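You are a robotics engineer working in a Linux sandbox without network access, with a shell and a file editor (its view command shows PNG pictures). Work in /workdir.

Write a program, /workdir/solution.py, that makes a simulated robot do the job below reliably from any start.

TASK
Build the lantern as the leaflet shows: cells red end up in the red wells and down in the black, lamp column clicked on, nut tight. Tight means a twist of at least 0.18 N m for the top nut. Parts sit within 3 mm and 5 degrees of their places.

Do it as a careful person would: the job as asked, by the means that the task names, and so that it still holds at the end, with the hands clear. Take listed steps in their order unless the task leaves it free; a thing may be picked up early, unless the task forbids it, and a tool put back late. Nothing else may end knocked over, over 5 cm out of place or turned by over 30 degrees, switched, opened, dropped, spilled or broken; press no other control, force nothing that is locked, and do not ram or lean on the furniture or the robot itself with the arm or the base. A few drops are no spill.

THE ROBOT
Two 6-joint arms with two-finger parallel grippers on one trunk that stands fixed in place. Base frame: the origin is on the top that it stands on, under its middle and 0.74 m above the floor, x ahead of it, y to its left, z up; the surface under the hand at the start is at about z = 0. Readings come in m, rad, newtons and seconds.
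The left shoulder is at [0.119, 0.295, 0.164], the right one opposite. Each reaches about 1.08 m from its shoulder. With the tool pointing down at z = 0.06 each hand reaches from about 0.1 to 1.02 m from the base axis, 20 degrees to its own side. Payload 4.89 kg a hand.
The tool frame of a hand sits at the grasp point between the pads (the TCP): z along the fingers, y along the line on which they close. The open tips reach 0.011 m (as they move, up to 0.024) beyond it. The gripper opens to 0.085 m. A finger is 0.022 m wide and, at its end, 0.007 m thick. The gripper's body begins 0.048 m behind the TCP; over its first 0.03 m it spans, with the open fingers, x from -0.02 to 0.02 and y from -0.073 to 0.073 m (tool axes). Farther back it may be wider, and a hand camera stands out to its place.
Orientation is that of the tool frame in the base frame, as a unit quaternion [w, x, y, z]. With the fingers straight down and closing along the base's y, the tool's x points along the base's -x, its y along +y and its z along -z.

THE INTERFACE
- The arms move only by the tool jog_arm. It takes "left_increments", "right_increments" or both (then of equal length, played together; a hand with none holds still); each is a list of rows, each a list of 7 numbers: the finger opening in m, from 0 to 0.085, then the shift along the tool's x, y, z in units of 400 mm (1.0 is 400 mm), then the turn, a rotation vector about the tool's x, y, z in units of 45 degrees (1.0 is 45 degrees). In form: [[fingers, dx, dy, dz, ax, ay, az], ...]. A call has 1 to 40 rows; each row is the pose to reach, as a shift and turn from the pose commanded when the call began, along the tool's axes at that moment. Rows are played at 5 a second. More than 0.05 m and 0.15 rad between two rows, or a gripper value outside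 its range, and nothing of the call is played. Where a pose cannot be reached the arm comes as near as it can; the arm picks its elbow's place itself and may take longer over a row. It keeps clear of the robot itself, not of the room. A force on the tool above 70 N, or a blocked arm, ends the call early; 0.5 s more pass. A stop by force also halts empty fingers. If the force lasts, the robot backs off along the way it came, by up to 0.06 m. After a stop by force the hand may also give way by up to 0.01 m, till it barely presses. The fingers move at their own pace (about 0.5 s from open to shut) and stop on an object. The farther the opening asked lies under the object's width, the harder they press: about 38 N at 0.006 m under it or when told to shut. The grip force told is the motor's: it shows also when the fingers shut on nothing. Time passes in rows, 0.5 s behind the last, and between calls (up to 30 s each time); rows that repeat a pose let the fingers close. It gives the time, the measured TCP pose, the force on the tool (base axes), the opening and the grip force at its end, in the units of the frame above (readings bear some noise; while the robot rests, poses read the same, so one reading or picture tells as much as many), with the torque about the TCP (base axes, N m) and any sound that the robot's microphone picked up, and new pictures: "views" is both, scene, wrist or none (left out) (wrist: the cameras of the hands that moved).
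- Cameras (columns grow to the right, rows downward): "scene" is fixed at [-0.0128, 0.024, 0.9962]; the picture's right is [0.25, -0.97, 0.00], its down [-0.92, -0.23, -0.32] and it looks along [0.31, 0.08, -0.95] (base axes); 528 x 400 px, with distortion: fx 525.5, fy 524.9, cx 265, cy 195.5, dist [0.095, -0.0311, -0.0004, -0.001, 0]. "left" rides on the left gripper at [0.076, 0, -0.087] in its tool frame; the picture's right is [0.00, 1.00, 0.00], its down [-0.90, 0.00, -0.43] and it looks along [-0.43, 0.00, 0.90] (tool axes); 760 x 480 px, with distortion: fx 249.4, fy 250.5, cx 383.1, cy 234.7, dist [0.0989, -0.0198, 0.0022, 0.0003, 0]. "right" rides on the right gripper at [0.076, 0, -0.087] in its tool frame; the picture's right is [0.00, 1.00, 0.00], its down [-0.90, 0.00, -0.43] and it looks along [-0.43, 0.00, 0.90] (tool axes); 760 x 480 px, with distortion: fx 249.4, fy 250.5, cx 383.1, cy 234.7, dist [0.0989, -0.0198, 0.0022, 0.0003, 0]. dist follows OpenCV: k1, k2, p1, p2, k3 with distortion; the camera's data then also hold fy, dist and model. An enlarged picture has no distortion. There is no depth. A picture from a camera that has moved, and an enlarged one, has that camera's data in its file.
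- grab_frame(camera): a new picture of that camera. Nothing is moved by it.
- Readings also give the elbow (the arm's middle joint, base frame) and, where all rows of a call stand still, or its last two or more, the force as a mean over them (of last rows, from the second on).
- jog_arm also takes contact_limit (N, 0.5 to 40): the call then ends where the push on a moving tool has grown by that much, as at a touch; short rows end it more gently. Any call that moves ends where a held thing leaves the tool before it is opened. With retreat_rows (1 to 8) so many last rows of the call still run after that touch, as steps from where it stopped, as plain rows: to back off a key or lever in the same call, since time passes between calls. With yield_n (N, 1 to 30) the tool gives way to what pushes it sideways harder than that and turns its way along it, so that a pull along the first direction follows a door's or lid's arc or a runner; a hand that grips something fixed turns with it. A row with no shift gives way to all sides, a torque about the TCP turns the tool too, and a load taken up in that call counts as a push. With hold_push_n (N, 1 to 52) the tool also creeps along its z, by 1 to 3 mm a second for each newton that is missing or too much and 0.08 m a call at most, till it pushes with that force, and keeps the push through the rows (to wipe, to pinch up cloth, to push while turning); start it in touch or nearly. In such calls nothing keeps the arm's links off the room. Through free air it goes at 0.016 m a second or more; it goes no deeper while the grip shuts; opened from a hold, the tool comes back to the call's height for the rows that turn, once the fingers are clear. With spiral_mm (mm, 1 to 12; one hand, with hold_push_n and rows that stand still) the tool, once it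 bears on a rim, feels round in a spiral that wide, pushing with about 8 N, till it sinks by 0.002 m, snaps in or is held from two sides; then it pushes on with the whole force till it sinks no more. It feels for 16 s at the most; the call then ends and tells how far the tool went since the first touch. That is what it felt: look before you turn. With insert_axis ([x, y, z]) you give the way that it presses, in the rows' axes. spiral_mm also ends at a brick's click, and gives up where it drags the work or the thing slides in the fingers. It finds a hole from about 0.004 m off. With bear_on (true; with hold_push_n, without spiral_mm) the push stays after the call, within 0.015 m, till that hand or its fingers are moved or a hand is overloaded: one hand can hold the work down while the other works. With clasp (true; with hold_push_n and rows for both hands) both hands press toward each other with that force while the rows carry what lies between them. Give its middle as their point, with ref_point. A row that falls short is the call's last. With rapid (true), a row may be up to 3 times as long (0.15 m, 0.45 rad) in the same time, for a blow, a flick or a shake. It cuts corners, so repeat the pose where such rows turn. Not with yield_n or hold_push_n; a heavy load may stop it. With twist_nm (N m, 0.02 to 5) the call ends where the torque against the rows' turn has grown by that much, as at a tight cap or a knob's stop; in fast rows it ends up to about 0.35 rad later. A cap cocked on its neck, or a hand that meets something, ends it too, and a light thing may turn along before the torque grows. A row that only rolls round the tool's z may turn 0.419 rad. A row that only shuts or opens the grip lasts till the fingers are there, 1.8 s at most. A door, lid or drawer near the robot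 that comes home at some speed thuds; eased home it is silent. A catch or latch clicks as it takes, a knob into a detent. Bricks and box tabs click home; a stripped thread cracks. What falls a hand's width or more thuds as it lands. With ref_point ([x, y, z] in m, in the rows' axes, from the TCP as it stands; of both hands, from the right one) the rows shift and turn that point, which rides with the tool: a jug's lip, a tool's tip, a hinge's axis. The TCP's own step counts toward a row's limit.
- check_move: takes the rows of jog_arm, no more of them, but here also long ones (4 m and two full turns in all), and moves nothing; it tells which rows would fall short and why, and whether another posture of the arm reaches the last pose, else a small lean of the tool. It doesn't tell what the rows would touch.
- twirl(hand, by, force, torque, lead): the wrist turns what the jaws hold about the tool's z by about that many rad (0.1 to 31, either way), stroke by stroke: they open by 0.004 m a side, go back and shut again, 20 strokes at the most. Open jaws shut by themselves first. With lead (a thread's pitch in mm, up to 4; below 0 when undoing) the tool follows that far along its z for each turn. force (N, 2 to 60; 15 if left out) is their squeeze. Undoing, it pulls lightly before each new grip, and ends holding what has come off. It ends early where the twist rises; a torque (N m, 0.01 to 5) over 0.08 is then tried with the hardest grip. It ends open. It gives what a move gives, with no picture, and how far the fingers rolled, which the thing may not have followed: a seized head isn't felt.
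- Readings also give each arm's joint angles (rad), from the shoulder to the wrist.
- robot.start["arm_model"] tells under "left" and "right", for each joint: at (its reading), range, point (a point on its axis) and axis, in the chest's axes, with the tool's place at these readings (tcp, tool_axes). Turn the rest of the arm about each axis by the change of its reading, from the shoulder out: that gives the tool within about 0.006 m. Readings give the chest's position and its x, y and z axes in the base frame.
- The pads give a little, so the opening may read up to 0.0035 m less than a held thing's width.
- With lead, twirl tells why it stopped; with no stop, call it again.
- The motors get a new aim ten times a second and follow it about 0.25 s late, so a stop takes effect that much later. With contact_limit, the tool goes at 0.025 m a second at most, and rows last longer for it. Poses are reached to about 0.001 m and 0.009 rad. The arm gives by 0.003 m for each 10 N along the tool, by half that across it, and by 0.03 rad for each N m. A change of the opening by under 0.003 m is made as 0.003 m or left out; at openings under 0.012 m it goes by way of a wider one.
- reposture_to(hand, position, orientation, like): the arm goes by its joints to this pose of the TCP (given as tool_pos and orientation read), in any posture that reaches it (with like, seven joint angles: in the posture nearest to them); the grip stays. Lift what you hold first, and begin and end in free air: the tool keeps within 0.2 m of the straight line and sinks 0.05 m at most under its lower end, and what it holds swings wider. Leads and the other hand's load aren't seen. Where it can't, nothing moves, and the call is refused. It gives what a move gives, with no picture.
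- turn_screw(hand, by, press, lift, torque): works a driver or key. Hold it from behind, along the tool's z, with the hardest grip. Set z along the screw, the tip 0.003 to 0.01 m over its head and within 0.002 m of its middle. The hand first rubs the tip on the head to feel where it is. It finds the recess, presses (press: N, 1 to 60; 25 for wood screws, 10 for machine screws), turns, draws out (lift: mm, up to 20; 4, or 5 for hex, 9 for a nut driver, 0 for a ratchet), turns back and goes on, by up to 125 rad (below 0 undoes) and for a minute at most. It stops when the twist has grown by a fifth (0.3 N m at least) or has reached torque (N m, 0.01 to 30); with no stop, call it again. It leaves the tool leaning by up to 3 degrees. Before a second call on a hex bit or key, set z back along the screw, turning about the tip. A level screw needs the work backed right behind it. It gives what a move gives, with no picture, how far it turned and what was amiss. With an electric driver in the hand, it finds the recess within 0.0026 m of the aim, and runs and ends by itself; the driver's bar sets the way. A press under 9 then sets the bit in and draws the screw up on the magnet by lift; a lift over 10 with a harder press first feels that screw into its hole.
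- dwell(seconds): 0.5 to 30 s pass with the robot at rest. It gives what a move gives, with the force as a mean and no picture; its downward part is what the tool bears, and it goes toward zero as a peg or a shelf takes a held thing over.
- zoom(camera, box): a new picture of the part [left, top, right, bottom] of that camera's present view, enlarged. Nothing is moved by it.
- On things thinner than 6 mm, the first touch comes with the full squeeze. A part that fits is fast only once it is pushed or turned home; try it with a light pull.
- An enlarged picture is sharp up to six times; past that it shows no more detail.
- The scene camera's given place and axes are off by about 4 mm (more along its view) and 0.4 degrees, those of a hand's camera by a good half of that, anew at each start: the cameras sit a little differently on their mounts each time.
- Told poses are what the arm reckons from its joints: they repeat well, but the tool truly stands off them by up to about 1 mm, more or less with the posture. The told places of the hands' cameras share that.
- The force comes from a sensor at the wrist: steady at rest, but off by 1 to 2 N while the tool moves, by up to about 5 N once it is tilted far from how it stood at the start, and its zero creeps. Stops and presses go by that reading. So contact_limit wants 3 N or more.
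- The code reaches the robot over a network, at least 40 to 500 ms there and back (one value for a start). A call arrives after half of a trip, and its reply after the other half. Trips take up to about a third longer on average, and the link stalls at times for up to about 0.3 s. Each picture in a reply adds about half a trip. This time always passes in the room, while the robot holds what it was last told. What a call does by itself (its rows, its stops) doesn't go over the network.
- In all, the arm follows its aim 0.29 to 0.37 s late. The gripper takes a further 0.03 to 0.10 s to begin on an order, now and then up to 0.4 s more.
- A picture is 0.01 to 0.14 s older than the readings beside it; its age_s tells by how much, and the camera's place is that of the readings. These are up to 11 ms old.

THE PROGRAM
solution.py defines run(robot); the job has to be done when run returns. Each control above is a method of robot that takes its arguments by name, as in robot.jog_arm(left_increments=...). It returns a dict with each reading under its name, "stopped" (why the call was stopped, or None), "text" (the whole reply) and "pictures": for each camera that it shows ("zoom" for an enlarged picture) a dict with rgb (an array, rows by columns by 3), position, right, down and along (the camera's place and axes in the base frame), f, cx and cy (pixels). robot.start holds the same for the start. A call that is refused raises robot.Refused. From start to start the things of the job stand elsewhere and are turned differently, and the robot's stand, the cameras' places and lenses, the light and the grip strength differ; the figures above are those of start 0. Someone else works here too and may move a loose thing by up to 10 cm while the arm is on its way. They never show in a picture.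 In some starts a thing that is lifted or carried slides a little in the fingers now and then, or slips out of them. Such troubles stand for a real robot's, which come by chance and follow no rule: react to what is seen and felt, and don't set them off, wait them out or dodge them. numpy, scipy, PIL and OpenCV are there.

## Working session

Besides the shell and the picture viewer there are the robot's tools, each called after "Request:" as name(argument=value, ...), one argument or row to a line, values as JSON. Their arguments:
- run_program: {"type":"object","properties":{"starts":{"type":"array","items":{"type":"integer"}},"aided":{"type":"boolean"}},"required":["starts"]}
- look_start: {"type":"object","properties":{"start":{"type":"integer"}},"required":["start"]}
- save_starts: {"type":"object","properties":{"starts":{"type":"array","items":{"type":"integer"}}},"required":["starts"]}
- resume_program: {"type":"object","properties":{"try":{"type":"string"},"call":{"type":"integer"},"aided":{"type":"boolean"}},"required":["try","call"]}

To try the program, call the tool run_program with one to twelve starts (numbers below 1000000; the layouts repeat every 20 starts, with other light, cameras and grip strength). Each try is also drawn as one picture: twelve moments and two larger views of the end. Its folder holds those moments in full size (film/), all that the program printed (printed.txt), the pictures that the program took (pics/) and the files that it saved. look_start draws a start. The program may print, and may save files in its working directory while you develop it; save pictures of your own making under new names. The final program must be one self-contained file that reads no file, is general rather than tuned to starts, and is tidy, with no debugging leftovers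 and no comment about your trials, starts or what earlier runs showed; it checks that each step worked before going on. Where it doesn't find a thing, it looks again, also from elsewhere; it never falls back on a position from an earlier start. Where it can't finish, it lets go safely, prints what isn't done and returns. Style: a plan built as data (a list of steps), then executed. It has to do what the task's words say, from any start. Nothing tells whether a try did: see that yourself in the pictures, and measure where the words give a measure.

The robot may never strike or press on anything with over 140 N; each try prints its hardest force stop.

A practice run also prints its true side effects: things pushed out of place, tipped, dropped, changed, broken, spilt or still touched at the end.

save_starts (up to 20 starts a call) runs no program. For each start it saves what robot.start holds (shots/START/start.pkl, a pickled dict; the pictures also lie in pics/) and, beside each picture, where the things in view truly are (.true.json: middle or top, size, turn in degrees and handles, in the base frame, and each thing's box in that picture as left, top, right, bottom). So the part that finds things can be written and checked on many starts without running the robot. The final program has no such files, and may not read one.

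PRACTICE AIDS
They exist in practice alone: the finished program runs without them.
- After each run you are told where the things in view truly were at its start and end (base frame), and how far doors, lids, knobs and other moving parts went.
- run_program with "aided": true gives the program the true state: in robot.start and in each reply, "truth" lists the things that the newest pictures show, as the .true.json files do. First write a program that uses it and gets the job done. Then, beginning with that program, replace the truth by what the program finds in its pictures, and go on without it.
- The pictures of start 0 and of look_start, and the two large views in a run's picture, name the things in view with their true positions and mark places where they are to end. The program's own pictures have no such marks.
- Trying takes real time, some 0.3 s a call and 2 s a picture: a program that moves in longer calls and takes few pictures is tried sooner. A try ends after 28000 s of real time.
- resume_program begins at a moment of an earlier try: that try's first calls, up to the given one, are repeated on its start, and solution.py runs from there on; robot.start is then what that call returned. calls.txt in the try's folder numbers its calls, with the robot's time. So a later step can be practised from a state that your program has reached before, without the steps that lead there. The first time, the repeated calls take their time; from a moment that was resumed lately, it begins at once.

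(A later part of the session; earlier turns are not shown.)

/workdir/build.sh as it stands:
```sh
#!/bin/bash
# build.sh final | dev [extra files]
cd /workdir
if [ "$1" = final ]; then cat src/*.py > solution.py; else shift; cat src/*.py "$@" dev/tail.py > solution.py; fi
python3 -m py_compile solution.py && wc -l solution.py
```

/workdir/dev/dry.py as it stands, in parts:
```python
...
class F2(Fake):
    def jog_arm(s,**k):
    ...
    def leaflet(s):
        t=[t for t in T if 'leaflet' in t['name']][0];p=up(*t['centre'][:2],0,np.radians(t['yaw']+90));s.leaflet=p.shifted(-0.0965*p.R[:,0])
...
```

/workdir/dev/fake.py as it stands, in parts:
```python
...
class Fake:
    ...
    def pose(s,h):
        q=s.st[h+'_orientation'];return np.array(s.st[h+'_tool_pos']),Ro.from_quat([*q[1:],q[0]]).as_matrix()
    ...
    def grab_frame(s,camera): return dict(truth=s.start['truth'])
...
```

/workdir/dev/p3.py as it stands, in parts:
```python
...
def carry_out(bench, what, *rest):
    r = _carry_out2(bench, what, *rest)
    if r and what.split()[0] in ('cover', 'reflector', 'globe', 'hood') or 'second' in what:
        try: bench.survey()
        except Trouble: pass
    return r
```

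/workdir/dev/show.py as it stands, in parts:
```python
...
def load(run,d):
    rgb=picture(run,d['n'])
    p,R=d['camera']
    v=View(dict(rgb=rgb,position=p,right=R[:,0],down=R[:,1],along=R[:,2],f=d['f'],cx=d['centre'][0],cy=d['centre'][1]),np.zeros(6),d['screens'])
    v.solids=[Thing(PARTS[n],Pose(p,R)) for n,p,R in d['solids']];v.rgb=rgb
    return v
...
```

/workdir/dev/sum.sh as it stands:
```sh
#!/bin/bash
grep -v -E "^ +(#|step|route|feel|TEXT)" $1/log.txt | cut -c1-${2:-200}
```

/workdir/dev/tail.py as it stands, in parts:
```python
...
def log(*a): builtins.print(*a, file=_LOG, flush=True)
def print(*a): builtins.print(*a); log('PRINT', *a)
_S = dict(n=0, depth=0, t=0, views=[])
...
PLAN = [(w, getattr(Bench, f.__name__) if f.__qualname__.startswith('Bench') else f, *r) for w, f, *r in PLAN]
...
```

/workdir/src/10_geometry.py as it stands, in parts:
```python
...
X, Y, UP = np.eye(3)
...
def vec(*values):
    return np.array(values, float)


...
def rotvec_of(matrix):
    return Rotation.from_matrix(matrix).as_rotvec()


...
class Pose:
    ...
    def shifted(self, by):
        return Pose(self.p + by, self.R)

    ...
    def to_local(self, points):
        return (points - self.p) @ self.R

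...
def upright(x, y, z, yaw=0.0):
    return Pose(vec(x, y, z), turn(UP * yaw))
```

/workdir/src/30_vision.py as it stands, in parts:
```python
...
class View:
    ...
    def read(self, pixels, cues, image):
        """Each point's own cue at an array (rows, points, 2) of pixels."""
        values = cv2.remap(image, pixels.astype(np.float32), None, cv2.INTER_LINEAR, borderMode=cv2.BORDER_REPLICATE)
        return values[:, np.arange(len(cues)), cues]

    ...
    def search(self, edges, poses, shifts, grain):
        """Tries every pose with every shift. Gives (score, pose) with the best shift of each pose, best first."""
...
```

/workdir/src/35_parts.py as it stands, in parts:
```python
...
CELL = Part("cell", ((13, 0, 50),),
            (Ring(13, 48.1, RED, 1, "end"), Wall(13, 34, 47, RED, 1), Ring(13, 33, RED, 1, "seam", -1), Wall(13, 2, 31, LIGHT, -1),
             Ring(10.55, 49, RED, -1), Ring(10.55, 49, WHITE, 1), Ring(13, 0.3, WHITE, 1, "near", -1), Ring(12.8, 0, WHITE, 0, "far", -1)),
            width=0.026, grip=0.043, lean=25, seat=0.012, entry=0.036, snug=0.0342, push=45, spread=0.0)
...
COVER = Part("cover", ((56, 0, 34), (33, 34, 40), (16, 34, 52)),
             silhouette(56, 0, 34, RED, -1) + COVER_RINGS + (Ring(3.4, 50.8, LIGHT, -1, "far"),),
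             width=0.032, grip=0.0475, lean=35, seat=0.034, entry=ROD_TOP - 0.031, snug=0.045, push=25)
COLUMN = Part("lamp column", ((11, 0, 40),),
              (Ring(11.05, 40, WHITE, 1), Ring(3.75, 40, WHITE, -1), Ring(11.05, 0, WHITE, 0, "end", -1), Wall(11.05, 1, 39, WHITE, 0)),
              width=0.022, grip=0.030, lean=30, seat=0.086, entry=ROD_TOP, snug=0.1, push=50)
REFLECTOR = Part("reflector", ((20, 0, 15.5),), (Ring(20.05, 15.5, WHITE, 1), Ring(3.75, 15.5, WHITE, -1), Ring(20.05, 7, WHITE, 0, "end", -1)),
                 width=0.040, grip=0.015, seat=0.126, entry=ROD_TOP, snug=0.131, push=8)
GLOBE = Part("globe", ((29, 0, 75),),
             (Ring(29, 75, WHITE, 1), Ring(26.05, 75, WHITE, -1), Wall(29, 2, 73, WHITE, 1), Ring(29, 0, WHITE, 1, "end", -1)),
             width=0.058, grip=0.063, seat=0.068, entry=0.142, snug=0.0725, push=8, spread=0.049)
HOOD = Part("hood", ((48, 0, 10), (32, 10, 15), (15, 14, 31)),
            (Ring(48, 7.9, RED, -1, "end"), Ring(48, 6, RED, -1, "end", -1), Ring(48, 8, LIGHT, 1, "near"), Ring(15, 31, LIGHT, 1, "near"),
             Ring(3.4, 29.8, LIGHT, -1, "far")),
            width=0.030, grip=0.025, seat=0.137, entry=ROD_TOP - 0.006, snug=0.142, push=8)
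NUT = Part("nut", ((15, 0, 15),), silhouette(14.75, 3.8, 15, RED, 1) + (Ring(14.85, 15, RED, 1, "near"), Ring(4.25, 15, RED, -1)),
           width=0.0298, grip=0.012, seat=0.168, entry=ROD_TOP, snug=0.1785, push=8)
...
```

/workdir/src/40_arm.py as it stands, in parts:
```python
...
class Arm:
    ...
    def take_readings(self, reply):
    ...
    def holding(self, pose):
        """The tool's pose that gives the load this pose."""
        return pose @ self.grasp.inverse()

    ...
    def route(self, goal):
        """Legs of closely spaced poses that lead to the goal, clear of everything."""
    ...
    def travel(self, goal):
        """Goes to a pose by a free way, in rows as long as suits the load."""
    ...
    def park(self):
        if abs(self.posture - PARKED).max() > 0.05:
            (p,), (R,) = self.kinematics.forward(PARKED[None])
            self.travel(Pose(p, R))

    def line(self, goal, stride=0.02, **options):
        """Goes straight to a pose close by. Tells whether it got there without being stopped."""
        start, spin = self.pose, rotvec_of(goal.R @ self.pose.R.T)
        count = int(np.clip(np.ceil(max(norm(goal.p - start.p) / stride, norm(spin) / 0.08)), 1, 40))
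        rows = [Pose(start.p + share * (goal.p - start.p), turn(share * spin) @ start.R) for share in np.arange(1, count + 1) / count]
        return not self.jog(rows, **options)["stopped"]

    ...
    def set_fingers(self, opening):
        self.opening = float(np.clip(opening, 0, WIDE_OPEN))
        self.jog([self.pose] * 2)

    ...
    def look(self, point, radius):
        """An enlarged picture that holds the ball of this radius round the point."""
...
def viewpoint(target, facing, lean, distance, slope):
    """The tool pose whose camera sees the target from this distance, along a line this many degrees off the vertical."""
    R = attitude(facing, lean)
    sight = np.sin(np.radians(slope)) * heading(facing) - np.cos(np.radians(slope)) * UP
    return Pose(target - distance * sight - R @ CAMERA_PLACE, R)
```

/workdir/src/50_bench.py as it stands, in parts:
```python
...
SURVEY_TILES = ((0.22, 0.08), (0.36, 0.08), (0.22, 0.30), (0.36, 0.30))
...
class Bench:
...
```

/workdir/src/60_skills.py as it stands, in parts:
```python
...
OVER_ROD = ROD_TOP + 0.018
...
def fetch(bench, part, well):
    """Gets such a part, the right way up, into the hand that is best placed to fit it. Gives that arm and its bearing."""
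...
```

Request:
run_program(
  starts=[21,26,27,30,31,32],
  aided=true,
)

```text
start 21: the program ran to its end; ended at 879 s after 506 calls; force stops 0; side effects: none; picture: runs/023_start21/film.png
truly, at the start (base frame, m): lantern base middle [0.31, -0.072, 0.091], turned 55.0 degrees; lantern cell middle [0.212, 0.181, 0.031], turned 179.0 degrees; lantern cell middle [0.21, 0.121, 0.031], turned 179.0 degrees; lantern cell middle [0.272, 0.18, 0.031], turned 179.0 degrees; lantern cell middle [0.27, 0.12, 0.031], turned 179.0 degrees; cell cover middle [0.237, -0.242, 0.032], turned 180.0 degrees; reflector cone middle [0.239, 0.066, 0.014], turned 179.0 degrees; lantern globe middle [0.235, -0.365, 0.044], turned 180.0 degrees; lantern hood middle [0.361, -0.28, 0.022], turned 180.0 degrees; lamp column middle [0.332, 0.179, 0.026], turned 179.0 degrees; top nut middle [0.33, 0.079, 0.014], turned 179.0 degrees; lantern leaflet middle [0.567, -0.165, 0.133], turned -94.0 degrees; blue shorts middle [0.371, 0.441, 0.034], its own corners (two of the hem, then the upper outer ends) [[0.381, 0.487, 0.001], [0.252, 0.478, 0.001], [0.253, 0.373, 0.005], [0.401, 0.348, 0.002]], the middle of its top edge [0.295, 0.421, 0.001], 18% lying open; globe tray middle [0.295, -0.3, 0.007], turned -90.0 degrees
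truly, at the end (base frame, m): lantern base middle [0.314, -0.075, 0.091], turned 40.0 degrees; cell cover middle [0.314, -0.075, 0.06], turned -180.0 degrees; lantern hood middle [0.314, -0.075, 0.152], turned 160.0 degrees; top nut middle [0.314, -0.075, 0.175], turned 136.0 degrees

start 26: the program ran to its end; ended at 948 s after 531 calls; force stops 0; side effects: none; picture: runs/023_start26/film.png
truly, at the start (base frame, m): lantern base middle [0.252, 0.087, 0.091], turned -83.0 degrees; lantern cell middle [0.21, 0.335, 0.031], turned -180.0 degrees; lantern cell middle [0.21, 0.275, 0.031], turned -180.0 degrees; lantern cell middle [0.27, 0.335, 0.031], turned -180.0 degrees; lantern cell middle [0.27, 0.275, 0.031], turned -180.0 degrees; cell cover middle [0.237, -0.092, 0.032], turned 180.0 degrees; reflector cone middle [0.24, 0.22, 0.014], turned -180.0 degrees; lantern hood middle [0.361, -0.13, 0.022], turned 180.0 degrees; lamp column middle [0.33, 0.335, 0.026], turned -180.0 degrees; top nut middle [0.33, 0.235, 0.014], turned -180.0 degrees; lantern leaflet middle [0.581, 0.091, 0.133], turned -99.0 degrees; blue shorts middle [0.371, 0.591, 0.034], its own corners (two of the hem, then the upper outer ends) [[0.381, 0.637, 0.001], [0.252, 0.628, 0.001], [0.253, 0.524, 0.005], [0.401, 0.498, 0.002]], the middle of its top edge [0.295, 0.571, 0.001], 18% lying open; cell tray middle [0.27, 0.28, 0.007], turned -90.0 degrees; globe tray middle [0.295, -0.15, 0.007], turned -90.0 degrees
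truly, at the end (base frame, m): lantern base middle [0.251, 0.087, 0.091], turned -85.0 degrees; cell cover middle [0.252, 0.087, 0.06], turned -166.0 degrees; lantern globe middle [0.252, 0.087, 0.105], turned -167.0 degrees; lantern hood middle [0.251, 0.087, 0.152], turned 178.0 degrees; lamp column middle [0.252, 0.087, 0.106], turned -126.0 degrees; top nut middle [0.251, 0.087, 0.175], turned 169.0 degrees
cell into the second black well, red end down: the cell slipped out of the right hand

start 27: the program ran to its end; ended at 908 s after 513 calls; force stops 0; side effects: none; picture: runs/023_start27/film.png
truly, at the start (base frame, m): lantern base middle [0.349, 0.033, 0.091], turned 70.0 degrees; lantern cell middle [0.26, 0.285, 0.031], turned 180.0 degrees; lantern cell middle [0.26, 0.225, 0.031], turned 180.0 degrees; lantern cell middle [0.32, 0.285, 0.031], turned 180.0 degrees; lantern cell middle [0.32, 0.225, 0.031], turned 180.0 degrees; cell cover middle [0.287, -0.142, 0.032], turned 180.0 degrees; reflector cone middle [0.29, 0.17, 0.014], turned 180.0 degrees; lantern globe middle [0.285, -0.265, 0.044], turned 180.0 degrees; lantern hood middle [0.411, -0.18, 0.022], turned 180.0 degrees; lamp column middle [0.38, 0.285, 0.026], turned 180.0 degrees; top nut middle [0.38, 0.185, 0.014], turned 180.0 degrees; blue shorts middle [0.421, 0.541, 0.034], its own corners (two of the hem, then the upper outer ends) [[0.431, 0.587, 0.001], [0.302, 0.578, 0.001], [0.303, 0.473, 0.005], [0.451, 0.448, 0.002]], the middle of its top edge [0.345, 0.521, 0.001], 18% lying open; lantern leaflet middle [0.621, 0.135, 0.133], turned -82.0 degrees; cell tray middle [0.32, 0.23, 0.007], turned -90.0 degrees; globe tray middle [0.345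, -0.2, 0.007], turned -90.0 degrees
truly, at the end (base frame, m): lantern base middle [0.348, 0.031, 0.091], turned 68.0 degrees; cell cover middle [0.347, 0.032, 0.06], turned -167.0 degrees; lantern globe middle [0.347, 0.032, 0.105], turned -167.0 degrees; lantern hood middle [0.347, 0.032, 0.152], turned -167.0 degrees; lamp column middle [0.347, 0.032, 0.106], turned -152.0 degrees; top nut middle [0.348, 0.031, 0.175], turned 151.0 degrees

start 30: the program ran to its end; ended at 1085 s after 526 calls; force stops 0; side effects: none; picture: runs/023_start30/film.png
truly, at the start (base frame, m): lantern base middle [0.239, 0.023, 0.091], turned 93.0 degrees; lantern cell middle [0.26, 0.285, 0.031], turned 180.0 degrees; lantern cell middle [0.26, 0.225, 0.031], turned 180.0 degrees; lantern cell middle [0.32, 0.285, 0.031], turned 180.0 degrees; lantern cell middle [0.32, 0.225, 0.031], turned 180.0 degrees; cell cover middle [0.287, -0.142, 0.032], turned 180.0 degrees; reflector cone middle [0.29, 0.17, 0.014], turned 180.0 degrees; lantern globe middle [0.285, -0.265, 0.044], turned 180.0 degrees; lantern hood middle [0.411, -0.18, 0.022], turned 180.0 degrees; lamp column middle [0.38, 0.285, 0.026], turned 180.0 degrees; top nut middle [0.38, 0.185, 0.014], turned 180.0 degrees; lantern leaflet middle [0.62, 0.047, 0.133], turned -89.0 degrees; blue shorts middle [0.421, 0.541, 0.034], its own corners (two of the hem, then the upper outer ends) [[0.431, 0.587, 0.001], [0.302, 0.578, 0.001], [0.303, 0.473, 0.005], [0.451, 0.448, 0.002]], the middle of its top edge [0.345, 0.521, 0.001], 18% lying open; cell tray middle [0.32, 0.23, 0.007], turned -90.0 degrees; globe tray middle [0.345, -0.2, 0.007], turned -90.0 degrees
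truly, at the end (base frame, m): lantern base middle [0.237, 0.022, 0.091], turned 89.0 degrees; cell cover middle [0.237, 0.023, 0.06], turned -167.0 degrees; lantern hood middle [0.237, 0.022, 0.152], turned 177.0 degrees; top nut middle [0.237, 0.022, 0.175], turned 139.0 degrees
cell into the first red well, red end up: the cell is not where it was
reflector on the column: the reflector has slid in the right hand

start 31: the program ran to its end; ended at 868 s after 514 calls; force stops 0; side effects: none; picture: runs/023_start31/film.png
truly, at the start (base frame, m): lantern base middle [0.311, -0.009, 0.091], turned 120.0 degrees; lantern cell middle [0.21, 0.235, 0.031], turned 180.0 degrees; lantern cell middle [0.21, 0.175, 0.031], turned 180.0 degrees; lantern cell middle [0.27, 0.235, 0.031], turned 180.0 degrees; lantern cell middle [0.27, 0.175, 0.031], turned 180.0 degrees; cell cover middle [0.234, -0.195, 0.032], turned -177.0 degrees; reflector cone middle [0.24, 0.12, 0.014], turned 180.0 degrees; lantern globe middle [0.238, -0.318, 0.044], turned -177.0 degrees; lantern hood middle [0.36, -0.227, 0.022], turned -177.0 degrees; lamp column middle [0.33, 0.235, 0.026], turned 180.0 degrees; top nut middle [0.33, 0.135, 0.014], turned 180.0 degrees; lantern leaflet middle [0.582, -0.071, 0.133], turned -102.0 degrees; blue shorts middle [0.371, 0.491, 0.034], its own corners (two of the hem, then the upper outer ends) [[0.381, 0.537, 0.001], [0.252, 0.528, 0.001], [0.253, 0.423, 0.005], [0.401, 0.398, 0.002]], the middle of its top edge [0.295, 0.471, 0.001], 18% lying open; globe tray middle [0.295, -0.25, 0.007], turned -87.0 degrees
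truly, at the end (base frame, m): lantern base middle [0.31, -0.01, 0.091], turned 117.0 degrees; cell cover middle [0.309, -0.009, 0.06], turned -164.0 degrees; lantern globe middle [0.309, -0.008, 0.105], turned -165.0 degrees; lantern hood middle [0.31, -0.009, 0.152], turned 179.0 degrees; top nut middle [0.31, -0.01, 0.175], turned 150.0 degrees

start 32: the program ran to its end; ended at 786 s after 491 calls; force stops 0; side effects: none; picture: runs/023_start32/film.png
truly, at the start (base frame, m): lantern base middle [0.278, 0.079, 0.091], turned 149.0 degrees; lantern cell middle [0.209, 0.329, 0.031], turned -180.0 degrees; lantern cell middle [0.209, 0.269, 0.031], turned -180.0 degrees; lantern cell middle [0.269, 0.329, 0.031], turned -180.0 degrees; lantern cell middle [0.269, 0.269, 0.031], turned -180.0 degrees; cell cover middle [0.232, -0.102, 0.032], turned -180.0 degrees; reflector cone middle [0.239, 0.214, 0.014], turned -180.0 degrees; lantern globe middle [0.23, -0.225, 0.044], turned -180.0 degrees; lantern hood middle [0.356, -0.14, 0.022], turned -180.0 degrees; lamp column middle [0.329, 0.329, 0.026], turned -180.0 degrees; top nut middle [0.329, 0.229, 0.014], turned -180.0 degrees; blue shorts middle [0.371, 0.591, 0.034], its own corners (two of the hem, then the upper outer ends) [[0.381, 0.637, 0.001], [0.252, 0.628, 0.001], [0.253, 0.524, 0.005], [0.401, 0.498, 0.002]], the middle of its top edge [0.295, 0.571, 0.001], 18% lying open; lantern leaflet middle [0.567, -0.004, 0.133], turned -80.0 degrees; globe tray middle [0.29, -0.16, 0.007], turned -90.0 degrees; cell tray middle [0.269, 0.274, 0.007], turned -90.0 degrees
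truly, at the end (base frame, m): lantern base middle [0.277, 0.079, 0.091], turned 146.0 degrees; cell cover middle [0.277, 0.079, 0.06], turned -169.0 degrees; lantern globe middle [0.278, 0.079, 0.105], turned -169.0 degrees; lantern hood middle [0.277, 0.079, 0.152], turned 176.0 degrees; lamp column middle [0.277, 0.079, 0.106], turned -152.0 degrees; top nut middle [0.277, 0.079, 0.175], turned 150.0 degrees
```

```bash
cd /workdir && cat > dev/ev.py <<'E'
"""ev.py runs... : short verdict from the dev log"""
import sys,re,numpy as np
for run in sys.argv[1:]:
    L=open(run+'/log.txt').read().split('\n');print('==',run)
    step='';shares={};tw=[];cells=None;base=None
    for l in L:
        if l.startswith('STATE'): step=l.split(' ',2)[2]
        if l.startswith('PRINT') or 'Traceback' in l: print('  ',l[:160])
        m=re.match(r'\s*(check_\w+) \w+ (.*?)pic#(\d+) share ([\d.]+)',l)
        if m:
            k=(m[1][6:],step[:5])
            if float(m[4])<0.55: shares.setdefault(k,[]).append(f"{m[4]}#{m[3]}")
        m=re.match(r'\s+#(\d+) .* T\[(.*?)\] gap',l)
        if m and step=='nut tight': tw.append(round(float(m[2].split()[2])))
        if 'TRUTH' in l and step.startswith('cell into the second black'): cells=l
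        if 'spiral' in l and '#' in l: print('   SPIRAL',l[:150])
        if "'heard'" in l and '#' in l: print('   heard',step[:12],re.search(r"'heard': '(.*?)'",l)[1],l.split()[0])
    print('   low shares',shares);print('   twist',tw)
    print('   feet',[float(l.split('foot ')[1].split()[0]) for l in L if 'press_home' in l and 'foot' in l])
    if cells: print('  ',cells[9:])
E
python3 dev/ev.py runs/023_*; grep -n -B12 -A3 "PRINT cell into the second black" runs/023_start26/log.txt | cut -c1-220
```

```text
== runs/023_start21
   heard lamp column  snap #346
   low shares {}
   twist [-2, -1, -1, 0, 2, 0, 1, 4, 11, 16, 18, 23, 27, 29, 27, 34, 16, 0, -1]
   feet [11.2, 11.0, 11.9, 11.8, 34.1, 85.1, 126.4, 68.1, 137.1, 168.1]
   n base[309. -70.][  0. 181.]t0y55.0 | n cell[314. -99.][12. 62.]t1y-132.0 | n cell[304. -42.][12. 62.]t0y174.0 | n cell[280. -76.][12. 62.]t180y-34.0 | n cell[337. -65.][12. 62.]t180y116.0
== runs/023_start26
   PRINT cell into the second black well, red end down: the cell slipped out of the right hand
   heard lamp column  snap #361
   low shares {('base', 'hood '): ['0.51#440'], ('load', 'nut r'): ['0.50#476', '0.50#479']}
   twist [-2, 1, 0, -1, -2, -1, -2, 13, 19, 20, 16, 4, 23, 21, 21, 8, -1, -1, -3, -4, -4, 15, 25, 32, 3, -2, -1]
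   feet [11.6, 10.9, 11.4, 11.3, 33.6, 85.7, 126.2, 68.3, 136.8, 168.1]
   n base[251.  88.][  0. 181.]t0y-83.0 | n cell[269. 111.][12. 62.]t180y-142.0 | n cell[274.  70.][12. 62.]t0y148.0 | n cell[228. 106.][12. 62.]t0y150.0 | n cell[234.  65.][12. 62.]t180y-94.0
== runs/023_start27
   SPIRAL       #297 t453 jog_arm l x2 {'spiral_mm': 4, 'hold_push_n': 8, 'insert_axis': [0.572331320241571, -0.0011998560172779267, 0.8200215974083109]} p[338.
   heard lamp column  snap #339
   low shares {('load', 'nut r'): ['0.53#459', '0.52#462']}
   twist [-2, 0, 1, 0, 1, 1, 0, 0, 12, 16, 7, -2, 12, 18, 20, 29, 0, 0, -2, -5, -5, -3, 9, 24, 26, 38, 5, -1, -3]
   feet [11.2, 11.2, 11.9, 11.4, 33.7, 85.2, 125.6, 67.8, 136.5, 167.5]
   n base[349.  32.][  0. 181.]t0y70.0 | n cell[337.  59.][12. 62.]t0y174.0 | n cell[362.   6.][12. 62.]t0y-149.0 | n cell[323.  20.][12. 62.]t180y10.0 | n cell[376.  45.][12. 63.]t178y160.0
== runs/023_start30
   PRINT cell into the first red well, red end up: the cell is not where it was
   heard lamp column  snap #341
   PRINT reflector on the column: the reflector has slid in the right hand
   low shares {('base', 'hood '): ['0.45#450']}
   twist [2, 2, 3, 1, 2, 3, 7, 10, 15, 17, 23, 23, 28, 32, 34, 5, 0, 2]
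   feet [11.1, 10.9, 11.2, 10.9, 33.2, 85.2, 125.6, 67.7, 136.4, 167.6]
   n base[238.  23.][  0. 181.]t0y92.0 | n cell[217.  43.][12. 62.]t0y137.0 | n cell[260.   3.][12. 62.]t0y162.0 | n cell[258.  44.][12. 62.]t180y62.0 | n cell[219.   2.][12. 62.]t180y-91.0
== runs/023_start31
   heard lamp column  snap #347
   low shares {('base', 'hood '): ['0.53#427'], ('load', 'nut r'): ['0.53#464']}
   twist [3, 4, 3, 4, 4, 0, 1, 12, 15, 11, 15, 21, 20, 30, 27, 6, 2, 2, 2, 1, 0, -2, 15, 29, 31, 41, 3, 2, 2]
   feet [11.0, 10.9, 11.5, 11.9, 33.5, 85.1, 125.5, 67.6, 136.8, 167.4]
   n base[310.  -9.][  0. 181.]t0y120.0 | n cell[339. -16.][12. 62.]t0y152.0 | n cell[282.  -2.][12. 62.]t0y159.0 | n cell[304. -37.][12. 63.]t178y60.0 | n cell[318.  19.][12. 62.]t180y179.0
== runs/023_start32
   heard lamp column  snap #317
   low shares {('load', 'nut r'): ['0.54#437']}
   twist [-2, 1, 0, 0, 1, 0, 2, -2, 7, 9, 8, 13, 16, 20, 22, 22, 0, 0, -1, -1, -2, -4, 14, 20, 24, 36, 6, 1, 0]
   feet [10.9, 11.0, 11.3, 11.9, 33.6, 85.3, 125.6, 67.3, 136.8, 167.9]
   n base[278.  80.][  0. 181.]t0y149.0 | n cell[285.  51.][12. 63.]t178y104.0 | n cell[306.  87.][12. 62.]t0y-159.0 | n cell[250.  73.][12. 62.]t0y-158.0 | n cell[271. 108.][12. 63.]t179y-166.0
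427-         step[  -4.    468.95 -514.94] err[-0.7   0.15 -0.06] aerr[-0.09  0.11  0.08]
428-    check_place right cell 0.015 pic#220 share 0.99 [270.   275.56   6.22] tilt[-0. -0.] cpu0.1
429-      #221 t337 jog_arm r x2  p[274.3 268.6  90.8] F[ 0.3 -0.9 -0.6] T[22.  8. -1.] gap36.5/0.1  
430-         step[ -1.51  -3.21 -19.72] err[ 0.51 -0.39  0.32] aerr[-0.    0.09 -0.1 ]
431-      #222 t340 jog_arm r x7 {'contact_limit': 4.0} p[273.8 268.9  65.4] F[ 0.7 -0.7 -0.7] T[19. 13.  1.] gap36.5/0.0  
432-         step[ -0.51   0.39 -25.32] err[ 0.01 -0.09 -0.08] aerr[-0.    0.09 -0.1 ]
433-    feel right True None cpu0.0
434-    check_place right cell 0.004 pic#223 share 0.90 [269.95 275.45   6.34] tilt[-0.   -0.01] cpu0.1
435-      #224 t341 jog_arm r x2  p[273.8 268.8  65.5] F[ 0.5 -0.6 -0.1] T[19. 12.  1.] gap25.7/41.5  
436-      #225 t343 jog_arm r x3  p[273.7 268.7  85.3] F[ 0.  -0.4 -1.4] T[21.  7. -3.] gap0.0/33.7 stopped in row 3 (right hand): the held thing left the tool 
437-    !! pick the cell slipped out of the right hand
438-  !! fetch the cell slipped out of the right hand
439:PRINT cell into the second black well, red end down: the cell slipped out of the right hand
440-start_over
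441-      #226 t344 jog_arm r x2  p[273.7 268.7  85.2] F[-0.1 -0.6 -1.5] T[24.  6. -4.] gap8.1/0.0  
442-      #227 t348 jog_arm r x12 {'contact_limit': 10} p[283.5 252.7 126.2] F[ 0.5 -0.5 -0.8] T[18. 12. -1.] gap8.1/0.0  
```

```bash
cd /workdir && grep -A1 TRUTH runs/023_start21/log.txt | grep -o -E "base\[[^|]*|STATE.*" | paste - - | tail -9; grep -B9 -A8 "spiral_mm" runs/023_start27/log.txt | grep -v step | cut -c1-420 | head -24; dev/sum.sh runs/023_start30 | grep -A22 "STATE .* reflector" | cut -c1-170
```

```text
base[309. -70.][  0. 181.]t0y55.0 	STATE 278 cover over the cells
base[309. -71.][  0. 181.]t0y55.0 	STATE 311 lamp column clicked on
base[309. -70.][  0. 181.]t0y55.0 	STATE 352 reflector on the column
base[309. -70.][  0. 181.]t0y55.0 	STATE 384 globe on the cover
base[309. -70.][  0. 181.]t0y55.0 	STATE 417 hood on the globe
base[309. -71.][  0. 181.]t0y55.0 	STATE 450 nut run down the thread
base[314. -75.][  0. 181.]t0y41.0 	STATE 483 nut tight
base[314. -75.][  0. 181.]t0y40.0 	STATE 504 hands clear
base[314. -75.][  0. 181.]t0y40.0 	STATE 506 end
    feel left False [349.25  31.94 134.18] tilt[0.04 0.15] cpu0.0
      #294 t441 jog_arm l x1  p[339.3  31.4 196.6] F[-0.4  0.2  8. ] T[10. 20.  1.] gap32.1/38.4  
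      #295 t442 jog_arm l x1  p[339.3  31.4 196.6] F[-0.5  0.6 10.1] T[14. 15.  2.] gap32.1/37.9  
      #296 t443 jog_arm l x1  p[339.2  31.5 196.6] F[ 0.4 -0.8  3.2] T[11. 23.  4.] gap32.1/37.6  
  sink left 0.124 8 196.6 [349.45  32.01 134.24] tilt[-0.32  0.09] cpu0.0
      #297 t453 jog_arm l x2 {'spiral_mm': 4, 'hold_push_n': 8, 'insert_axis': [0.572331320241571, -0.0011998560172779267, 0.8200215974083109]} p[338.7  32.3 117.1] F[ 0.2 -2.3  2.1] T[27. 27. 15.] gap32.1/37.7  {'the left tool went since the first touch': [-0.0005, 0.001, -0.0797]}
        TEXT ["left joints allow a turn about the tool's z of: [3.84, -2.269]", 'the left tool went since the first touch: [-0.0005, 0.001, -0.0797]']
      #298 t455 jog_arm l x7 {'contact_limit': 4.0} p[338.5  32.3  96.9] F[ 0.9 -1.2  3.7] T[10. 33.  5.] gap32.1/37.6 stopped in row 7 (left hand): touch 
    feel left False [348.24  32.79  34.46] tilt[0.15 0.12] cpu0.0
      #299 t456 jog_arm l x1  p[338.7  32.3  96.8] F[ 1.5 -0.4  7.9] T[12. 36.  3.] gap32.1/38.0  
      #300 t457 jog_arm l x1  p[338.7  32.3  96.8] F[ 0.2 -3.4 10.1] T[18. 33.  7.] gap32.1/37.6  
STATE 347 reflector on the column
fetch reflector
  pick right reflector
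    check_place right reflector 0.015 pic#350 share 0.99 [289.54 169.99   6.35] tilt[0. 0.] cpu0.1
    check_place right reflector 0.004 pic#353 share 0.95 [289.35 169.98   6.65] tilt[0. 0.] cpu0.1
set_in right
  check_base right 0.012 pic#357 share 0.78 [237.22  23.42   0.  ] tilt[0. 0.] yaw -41.9 cpu0.1
  check_load right pic#358 share 0.78 off[-0.23 -0.11  5.36] rot[ 0.   -0.44  0.08] cpu0.4
  check_load right pic#361 share 0.75 off[-0.28  0.59  5.61] rot[ 0.   -0.36  0.08] cpu0.3
  !! set_in the reflector has slid in the right hand
PRINT reflector on the column: the reflector has slid in the right hand
start_over
  set_down right
    let_go right
  survey base [237.  24.   0.] | hood [ 409. -180.    6.] | globe [ 283. -265.    6.] | nut [379. 185.   6.] | reflector [320. 286.   6.] cpu10.0
fetch reflector
  pick right reflector
    check_place right reflector 0.015 pic#378 share 1.00 [320.16 285.36   6.49] tilt[0. 0.] cpu0.1
    check_place right reflector 0.004 pic#381 share 0.90 [320.3  285.36   6.69] tilt[0. 0.] cpu0.1
set_in right
  check_base right 0.012 pic#385 share 0.77 [237.27  23.47   0.  ] tilt[0. 0.] yaw -41.8 cpu0.1
  check_load right pic#386 share 0.75 off[ 0.23  0.3  -0.31] rot[ 0.02  0.08 -0.  ] cpu0.3
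  check_load right pic#389 share 0.74 off[ 0.09  0.44 -0.28] rot[ 0.07 -0.01 -0.  ] cpu0.4
```

```bash
cd /workdir && sed -n '/STATE .* nut run/,$p' runs/023_start21/log.txt | grep -v -E "step|route" | cut -c1-200 | tail -62
```

```text
set_in left
      #459 t668 jog_arm l x16  p[308.6 -69.9 230.8] F[-0.7  0.5 -1. ] T[ -7. -12.  -1.] gap29.1/42.1  
  check_base left 0.012 pic#460 share 0.75 [309.29 -70.64   0.  ] tilt[0. 0.] yaw -79.6 cpu0.0
  check_load left pic#461 share 0.56 off[ 0.31  0.26 -1.54] rot[-0.18  0.85  0.03] cpu0.5
      #462 t670 jog_arm l x1  p[308.6 -69.4 230.7] F[-0.3  0.7 -0.9] T[-9. -6.  0.] gap29.1/42.0  
      #463 t671 jog_arm l x1  p[308.7 -70.9 219.9] F[ 0.1 -0.1 -0.9] T[2. 0. 2.] gap29.1/41.7  
  check_load left pic#464 share 0.57 off[ 0.26 -0.04 -1.31] rot[-0.12  1.13  0.02] cpu0.5
      #465 t673 jog_arm l x1  p[308.9 -70.  214.8] F[-0.7  0.2 -0.4] T[ -3. -12.   1.] gap29.1/41.4  
      #466 t674 jog_arm l x6 {'contact_limit': 4.0} p[309.3 -70.3 210.5] F[-0.5 -0.1 -1.2] T[ 2. -9.  0.] gap29.1/41.4 stopped in row 3 (left hand): touch 
    feel left False [309.65 -70.72 179.56] tilt[ 0.17 -0.05] cpu0.0
      #467 t675 jog_arm l x1  p[308.8 -70.1 207.1] F[-0.1 -0.4 -0.5] T[ 1. -1.  0.] gap29.1/41.4  
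      #468 t677 jog_arm l x4 {'contact_limit': 4.0} p[308.7 -70.8 205.1] F[-0.3 -1.5  0.3] T[ 1. -5. -1.] gap29.1/41.4 stopped in row 3 (left hand): touch 
    feel left False [309.05 -71.22 174.16] tilt[ 0.17 -0.05] cpu0.0
      #469 t678 jog_arm l x1  p[308.8 -70.9 205.1] F[-3.4  0.8  5.5] T[1. 6. 0.] gap29.1/42.2  
      #470 t679 jog_arm l x1  p[308.7 -70.9 205.1] F[-1.5  0.8  7.1] T[7. 2. 0.] gap29.1/41.4  
      #471 t680 jog_arm l x1  p[309.  -70.9 205.1] F[-2.8 -0.2  1.3] T[3. 1. 0.] gap29.1/41.8  
  sink left 0.022 8 205.1 [309.38 -71.26 174.16] tilt[ 0.13 -0.16] cpu0.0
      #472 t745 twirl l x0 {'hand': 'left', 'by': 18.84955592153876, 'lead': 1.0, 'torque': 0.08} p[313.8 -75.4 204.8] F[-0.5  0.  -0.7] T[ 1. -9. -1.] gap43.9/0.0  {'fingers rolled': 18.5, 'strokes':
        TEXT ['fingers rolled: 18.5', 'strokes: 7']
      #473 t807 twirl l x0 {'hand': 'left', 'by': 18.84955592153876, 'lead': 1.0, 'torque': 0.08} p[312.9 -75.2 201.7] F[-0.1  0.2  0.1] T[-3. -4.  0.] gap43.9/0.0  {'fingers rolled': 15.533, 'strokes
        TEXT ['fingers rolled: 15.533', 'strokes: 6']
      #474 t841 twirl l x0 {'hand': 'left', 'by': 18.84955592153876, 'lead': 1.0, 'torque': 0.08} p[313.4 -74.9 201.4] F[-0.6  0.   0.2] T[  0. -11.  -1.] gap43.9/0.1 the twist at the wrist rose to th
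        TEXT ['fingers rolled: 3.56', 'strokes: 4', 'stopped: the twist at the wrist rose to the torque asked for']
      #475 t842 jog_arm l x1  p[313.5 -74.8 217.4] F[-0.7  0.  -0.9] T[  0. -11.  -2.] gap43.9/0.1  
      #476 t843 jog_arm l x2  p[313.5 -74.8 217.3] F[-0.7  0.  -0.9] T[  1. -12.  -2.] gap8.1/0.1  
      #477 t844 jog_arm l x1  p[314.3 -75.8 215.5] F[ 0.1  0.  -0.8] T[ 0.  1. -1.] gap8.1/0.1  
      #478 t846 jog_arm l x4 {'contact_limit': 4.0} p[313.8 -75.7 207.6] F[-0.1  0.2  1.1] T[-1. -5.  0.] gap8.1/0.2 stopped in row 4 (left hand): touch 
    feel left False None cpu0.0
      #479 t847 jog_arm l x1  p[313.8 -75.8 207.6] F[-0.3  1.   4.8] T[1. 5. 0.] gap8.1/0.1  
      #480 t848 jog_arm l x1  p[313.8 -75.8 207.6] F[-0.8  1.1  7.4] T[5. 4. 1.] gap8.1/0.0  
      #481 t849 jog_arm l x1  p[313.8 -75.8 207.6] F[0.  0.5 0.5] T[-8. -5.  0.] gap8.1/0.1  
  sink left 0.014 8 207.6 None cpu0.0
press_home left nut foot 168.1 cpu0.0
      #482 t850 jog_arm l x3  p[313.6 -75.5 257.9] F[-0.3  0.1 -0.6] T[-1. -7. -2.] gap8.1/0.1  
   TRUTH n base[314. -75.][  0. 181.]t0y41.0 | n cell[ 312. -104.][12. 62.]t0y-146.0 | n cell[316. -46.][12. 62.]t0y159.0 | n cell[285. -73.][12. 62.]t180y-48.0 | n cell[343. -77.][12. 62.]t180y102.0 
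STATE 483 nut tight
      #484 t852 jog_arm l x2  p[313.7 -75.6 257.8] F[-0.5  0.  -0.7] T[ 1. -9. -2.] gap40.0/0.0  
      #485 t853 jog_arm l x1  p[309.8 -71.4 228.6] F[0.6 0.4 0. ] T[-6.  5. -1.] gap40.0/0.0  
check_base left 0.012 pic#486 share 0.68 [313.74 -75.07   0.  ] tilt[0. 0.] yaw -79.6 cpu0.1
      #487 t854 jog_arm l x1  p[313.8 -74.2 228.3] F[-0.9  0.6 -0.5] T[-10. -16.  -1.] gap40.0/0.0  
      #488 t857 jog_arm l x8 {'contact_limit': 4.0} p[313.7 -75.1 198.1] F[-0.3 -0.2 -0.4] T[ 2. -7.  0.] gap40.0/0.1  
feel left True None cpu0.0
      #489 t858 jog_arm l x4  p[313.6 -75.1 198.1] F[-1.   0.5 -0.1] T[ -6. -17.   2.] gap40.0/0.0  
      #490 t860 jog_arm l x2  p[313.6 -75.  198.2] F[-0.8  1.4  0.7] T[ -4. -12.   0.] gap29.6/41.8  
      #491 t861 jog_arm l x1  p[313.6 -75.  198.2] F[-1.5  2.7  9.6] T[3. 0. 1.] gap29.6/41.7  
      #492 t862 jog_arm l x1  p[313.6 -75.  198.2] F[-2.4  3.4 13.9] T[7. 2. 4.] gap29.6/41.6  
      #493 t863 jog_arm l x2  p[313.7 -75.1 198.2] F[-3.3  3.9 14.5] T[  7. -24.  11.] gap29.6/41.7  
      #494 t864 jog_arm l x2  p[313.7 -75.1 198.2] F[-2.3  3.1 13.6] T[ 8. -5. 16.] gap29.6/41.6  
      #495 t866 jog_arm l x2  p[313.7 -75.2 198.2] F[-2.8  3.6 14. ] T[ 3. -6. 18.] gap29.6/41.3  
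      #496 t867 jog_arm l x2  p[313.7 -75.2 198.2] F[-3.2  2.9 14.4] T[ 5. -1. 23.] gap29.6/41.7  
      #497 t868 jog_arm l x2  p[313.7 -75.2 198.2] F[-2.8  3.6 13.7] T[  9. -12.  27.] gap29.6/41.8  
      #498 t869 jog_arm l x2  p[313.8 -75.2 198.2] F[-1.3  3.5 13.6] T[-2.  1. 29.] gap29.6/41.5  
      #499 t870 jog_arm l x2  p[313.7 -75.3 198.2] F[ 0.8  2.7 14.1] T[ 3. 11. 27.] gap29.6/41.8  
      #500 t872 jog_arm l x2  p[313.9 -75.2 198.2] F[-2.5  3.2 14. ] T[  4. -13.  34.] gap29.6/42.1  
      #501 t872 jog_arm l x1  p[313.7 -75.3 198.2] F[2.4 0.1 0.1] T[ -2. -34.  16.] gap29.6/42.3  
      #502 t874 jog_arm l x2  p[313.3 -75.4 198. ] F[-0.2 -0.3  0. ] T[ 5. -4.  0.] gap40.3/0.0  
      #503 t875 jog_arm l x3  p[313.1 -75.2 248.3] F[-0.8  0.3 -1. ] T[ -4. -13.  -1.] gap40.3/0.1  
   TRUTH n base[314. -75.][  0. 181.]t0y40.0 | n cell[ 312. -104.][12. 62.]t0y-147.0 | n cell[316. -46.][12. 62.]t0y159.0 | n cell[285. -73.][12. 62.]t180y-49.0 | n cell[343. -77.][12. 62.]t180y101.0 
STATE 504 hands clear
      #505 t879 jog_arm l x12  p[280.1 195.8 625.7] F[-0.8  0.   0.1] T[  0. -15.  -2.] gap40.3/0.2  
   TRUTH n base[314. -75.][  0. 181.]t0y40.0 | n cell[ 312. -104.][12. 62.]t0y-147.0 | n cell[316. -46.][12. 62.]t0y159.0 | n cell[285. -73.][12. 62.]t180y-49.0 | n cell[343. -77.][12. 62.]t180y101.0 
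STATE 506 end
```

```bash
cd /workdir && cat > dev/x2.py <<'E'
# dev: drops each part somewhere on its way, then takes pictures with the truth
def _truth(bench):
    T = {}
    for cam in ('left', 'right', 'scene'):
        for t in bench.robot.grab_frame(camera=cam).get('truth', []): T[(t['name'], tuple(t['centre']))] = t
    return [t for t in T.values() if 'tilt' in t and 'tray' not in t['name'] and 'leaflet' not in t['name']]
def _say(T): return ' | '.join(f"{t['name'][-6:]}{(np.array(t['centre'])*1000).round()}t{t['tilt']}y{t['yaw']}" for t in T if t['tilt'] > 2 or t['foot_top_z'][0] != 0.006)
def run(robot):
    bench = Bench(robot)
    for step in PLAN[:5]: carry_out(bench, *step)
    rng = np.random.default_rng(int(bench.base.pose.p[0] * 1e6))
    for part in (COLUMN, CELL, CELL, NUT, REFLECTOR, CELL, HOOD, GLOBE, COVER):
        try:
            arm, facing = fetch(bench, part, 0 if part is CELL else None)
            thing = arm.load
            goal = arm.holding(upright(*bench.base.pose.p[:2], OVER_ROD, np.radians(facing)))
            way = sum(arm.route(goal), [])
            k = int(len(way) * rng.uniform(0.15, 0.85))
            arm.travel(way[max(0, k - 9)])
            log('DROP', part.name, 'at', (way[k] @ arm.grasp).p * 1000)
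            rows = way[max(0, k - 9)::3][1:7]
            R = [[0 if i < 2 else part.width + 0.02, *(arm.pose.to_local(p.p) / 0.4), *(rotvec_of(arm.pose.R.T @ p.R) / (np.pi / 4))] for i, p in enumerate(rows + [rows[-1]] * 3)]
            arm.load = None; thing.pose = None; thing.fitted = True; thing.well = -1
            arm.take_readings(robot.jog_arm(**{arm.name + '_increments': np.array(R).tolist()}))
            arm.opening = arm.gap
            arm.line(arm.pose.shifted(0.08 * UP))
            arm.park()
            robot.dwell(seconds=4)
            log('AFTER', _say(_truth(bench)))
        except Trouble as e:
            log('trouble', e)
            for arm in bench.arms:
                arm.load = None; arm.set_fingers(0.08); arm.line(arm.pose.shifted(0.1 * UP)); arm.park()
    T = _truth(bench); shots = []
    def shot(arm, point, radius, tag):
        v = arm.look(point, radius)
        shots.append(dict(tag=tag, arm=arm.name, pic={k: x for k, x in _S['pic'].items()}, mount=arm.mount, screens=v.screens))
    for arm in bench.arms:
        for x, y in SURVEY_TILES: shot(arm, vec(x, -y * arm.kinematics.side, 0.03), 0.13, 'tile')
        for t in T:
            if t['tilt'] > 2: shot(arm, vec(*t['centre']), 0.13, 'at ' + t['name'])
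    for t in T:
        if t['tilt'] > 2 and t['centre'][2] > 0:
            for arm in bench.arms:
                try: arm.travel(viewpoint(vec(*t['centre']), 0, 0, 0.33, 10))
                except NoWay: continue
                shot(arm, vec(*t['centre']), 0.05, 'near ' + t['name']); arm.park(); break
    pickle.dump(dict(truth=T, shots=shots, leaflet=(bench.leaflet.p, bench.leaflet.R)), open('drops.pkl', 'wb'))
E
./build.sh dev dev/x2.py
```

```text
1666 solution.py
```

Request:
run_program(
  starts=[33,34,35],
  aided=true,
)

```text
start 33: the program ran to its end; ended at 390 s after 213 calls; force stops 0; side effects: lantern cell3 was dropped, not set down; lantern deck was dropped, not set down; lantern cell1 was dropped, not set down; picture: runs/024_start33/film.png
truly, at the start (base frame, m): lantern base middle [0.347, -0.018, 0.091], turned -54.0 degrees; lantern cell middle [0.26, 0.235, 0.031], turned 180.0 degrees; lantern cell middle [0.26, 0.175, 0.031], turned 180.0 degrees; lantern cell middle [0.32, 0.235, 0.031], turned 180.0 degrees; lantern cell middle [0.32, 0.175, 0.031], turned 180.0 degrees; cell cover middle [0.281, -0.187, 0.032], turned -178.0 degrees; reflector cone middle [0.29, 0.12, 0.014], turned 180.0 degrees; lantern globe middle [0.283, -0.31, 0.044], turned -178.0 degrees; lantern hood middle [0.407, -0.22, 0.022], turned -178.0 degrees; lamp column middle [0.38, 0.235, 0.026], turned 180.0 degrees; top nut middle [0.38, 0.135, 0.014], turned 180.0 degrees; lantern leaflet middle [0.594, 0.078, 0.133], turned -89.0 degrees; blue shorts middle [0.421, 0.491, 0.034], its own corners (two of the hem, then the upper outer ends) [[0.431, 0.537, 0.001], [0.302, 0.528, 0.001], [0.303, 0.423, 0.005], [0.451, 0.398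, 0.002]], the middle of its top edge [0.345, 0.471, 0.001], 18% lying open; globe tray middle [0.341, -0.243, 0.007], turned -88.0 degrees
truly, at the end (base frame, m): lantern base middle [0.347, -0.018, 0.091], turned -54.0 degrees; lantern cell middle [0.332, 0.115, 0.031], turned 177.0 degrees; lantern cell middle [0.257, 0.196, 0.019], turned -170.0 degrees; lantern cell middle [0.318, 0.247, 0.031], turned -176.0 degrees; lantern cell middle [0.318, 0.199, 0.019], turned 172.0 degrees; cell cover middle [0.28, -0.186, 0.032], turned -172.0 degrees; reflector cone middle [0.291, 0.119, 0.014], turned 179.0 degrees; lantern globe middle [0.283, -0.325, 0.044], turned -179.0 degrees; lantern hood middle [0.408, -0.221, 0.022], turned 178.0 degrees; lamp column middle [0.363, 0.206, 0.016], turned -20.0 degrees; top nut middle [0.391, 0.145, 0.014], turned 175.0 degrees

start 34: the program ran to its end; ended at 415 s after 203 calls; force stops 0; side effects: lantern cell0 was dropped, not set down; lantern cell3 was dropped, not set down; lantern deck was dropped, not set down; picture: runs/024_start34/film.png
truly, at the start (base frame, m): lantern base middle [0.317, 0.127, 0.091], turned -168.0 degrees; lantern cell middle [0.26, 0.385, 0.031], turned 180.0 degrees; lantern cell middle [0.26, 0.325, 0.031], turned 180.0 degrees; lantern cell middle [0.32, 0.385, 0.031], turned 180.0 degrees; lantern cell middle [0.32, 0.325, 0.031], turned 180.0 degrees; cell cover middle [0.278, -0.04, 0.032], turned -179.0 degrees; reflector cone middle [0.29, 0.27, 0.014], turned 180.0 degrees; lantern globe middle [0.278, -0.164, 0.044], turned -179.0 degrees; lantern hood middle [0.403, -0.077, 0.022], turned -179.0 degrees; lamp column middle [0.38, 0.385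, 0.026], turned 180.0 degrees; top nut middle [0.38, 0.285, 0.014], turned 180.0 degrees; blue shorts middle [0.421, 0.641, 0.034], its own corners (two of the hem, then the upper outer ends) [[0.432, 0.687, 0.001], [0.302, 0.678, 0.001], [0.303, 0.573, 0.005], [0.451, 0.548, 0.002]], the middle of its top edge [0.345, 0.621, 0.001], 18% lying open; lantern leaflet middle [0.621, 0.089, 0.133], turned -87.0 degrees; globe tray middle [0.337, -0.098, 0.007], turned -89.0 degrees
truly, at the end (base frame, m): lantern base middle [0.317, 0.127, 0.091], turned -168.0 degrees; lantern cell middle [0.208, 0.159, 0.013], turned 67.0 degrees; lantern cell middle [0.26, 0.325, 0.031], turned 180.0 degrees; lantern cell middle [0.31, 0.327, 0.031], turned 137.0 degrees; lantern cell middle [0.162, 0.112, 0.013], turned 76.0 degrees; cell cover middle [0.278, -0.041, 0.032], turned -180.0 degrees; reflector cone middle [0.306, 0.266, 0.014], turned 171.0 degrees; lantern globe middle [0.3, -0.133, 0.044], turned -172.0 degrees; lantern hood middle [0.39, -0.045, 0.022], turned 178.0 degrees; lamp column middle [0.35, 0.257, 0.021], turned 129.0 degrees; top nut middle [0.376, 0.291, 0.014], turned -176.0 degrees

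start 35: the program ran to its end; ended at 366 s after 190 calls; force stops 0; side effects: none; picture: runs/024_start35/film.png
truly, at the start (base frame, m): lantern base middle [0.344, -0.033, 0.091], turned 31.0 degrees; lantern cell middle [0.26, 0.235, 0.031], turned 180.0 degrees; lantern cell middle [0.26, 0.175, 0.031], turned 180.0 degrees; lantern cell middle [0.32, 0.235, 0.031], turned 180.0 degrees; lantern cell middle [0.32, 0.175, 0.031], turned 180.0 degrees; cell cover middle [0.287, -0.192, 0.032], turned 180.0 degrees; reflector cone middle [0.29, 0.12, 0.014], turned 180.0 degrees; lantern globe middle [0.285, -0.315, 0.044], turned 180.0 degrees; lantern hood middle [0.411, -0.23, 0.022], turned 180.0 degrees; lamp column middle [0.38, 0.235, 0.026], turned 180.0 degrees; top nut middle [0.38, 0.135, 0.014], turned 180.0 degrees; lantern leaflet middle [0.596, -0.002, 0.133], turned -92.0 degrees; blue shorts middle [0.421, 0.491, 0.034], its own corners (two of the hem, then the upper outer ends) [[0.431, 0.537, 0.001], [0.302, 0.528, 0.001], [0.303, 0.423, 0.005], [0.451, 0.398, 0.002]], the middle of its top edge [0.345, 0.471, 0.001], 18% lying open; globe tray middle [0.345, -0.25, 0.007], turned -90.0 degrees; cell tray middle [0.32, 0.18, 0.007], turned -90.0 degrees
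truly, at the end (base frame, m): lantern base middle [0.344, -0.033, 0.091], turned 31.0 degrees; lantern cell middle [0.284, 0.201, 0.031], turned -176.0 degrees; lantern cell middle [0.256, 0.148, 0.019], turned -133.0 degrees; lantern cell middle [0.32, 0.235, 0.031], turned 180.0 degrees; lantern cell middle [0.334, 0.143, 0.031], turned -176.0 degrees; cell cover middle [0.286, -0.192, 0.032], turned -178.0 degrees; reflector cone middle [0.314, 0.11, 0.014], turned 174.0 degrees; lantern globe middle [0.267, -0.293, 0.044], turned 170.0 degrees; lantern hood middle [0.411, -0.23, 0.022], turned 179.0 degrees; lamp column middle [0.387, 0.189, 0.026], turned -177.0 degrees; top nut middle [0.38, 0.135, 0.014], turned 180.0 degrees
```

```bash
cd /workdir && for r in runs/024_*; do echo == $r; grep -E "^(DROP|trouble|Trace)" $r/log.txt | cut -c1-150 | tr '\n' ';'; echo; grep AFTER $r/log.txt | tail -1; done; python3 - <<'E'
import pickle,glob,numpy as np,cv2
from PIL import Image
ims=[]
for r in sorted(glob.glob('/workdir/runs/024_*')):
    D=pickle.load(open(r+'/drops.pkl','rb'))
    ims+=[s['pic']['rgb'] for s in D['shots'] if s['tag'].startswith('near')]
print(len(ims))
ims+=[0*ims[0]]*(-len(ims)%3)
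im=np.vstack([np.hstack(ims[i:i+3]) for i in range(0,len(ims),3)])
Image.fromarray(cv2.resize(im,None,fx=.6,fy=.6,interpolation=cv2.INTER_AREA)).save('/workdir/m.png')
E
```

```text
== runs/024_start33
DROP lamp column at [390.4  136.89 122.37];DROP cell at [273.25 147.08 198.96];DROP cell at [337.02  99.7  131.56];DROP nut at [380.75 132.91 199.  ];DROP reflector at [295.95 104.99 199.  ];DROP cell at [324.55 144.1  198.92];DROP hood at [ 407.64 -220.51  168.03];DROP globe at [ 283.5  -308.94  136.14];DROP cover at [ 280.79 -186.52  198.98];
AFTER n base[347. -18.  91.]t0y-54.0 | n cell[257. 196.  19.]t90y-170.0 | n cell[318. 199.  19.]t90y172.0 | column[363. 206.  16.]t90y-20.0
== runs/024_start34
DROP lamp column at [351.23 254.8  141.61];DROP cell at [298.7  183.49 203.28];DROP cell at [308.79 318.29  65.74];DROP nut at [377.59 292.38 199.  ];trouble the fingers met something beside the reflector;DROP cell at [270.17 248.62 202.12];DROP hood at [380.73 -25.   199.  ];DROP globe at [ 282.68 -123.46  199.  ];DROP cover at [278.34 -40.8  167.6 ];
AFTER n base[317. 127.  91.]t0y-168.0 | n cell[208. 159.  13.]t90y67.0 | n cell[162. 112.  13.]t90y76.0 | column[350. 257.  21.]t77y129.0
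== runs/024_start35
DROP lamp column at [389.13 172.84  92.02];DROP cell at [286.52 109.76 199.  ];DROP cell at [292.25 189.62  68.27];DROP nut at [379.07 127.19 199.  ];trouble the reflector is not where it was;DROP cell at [336.9  135.29  68.62];trouble the hood slipped out of the left hand;trouble the globe slipped out of the left hand;DROP cover at [ 286.54 -191.97  175.42];
AFTER n base[344. -33.  91.]t0y31.0 | n cell[256. 148.  19.]t90y-133.0
7
```

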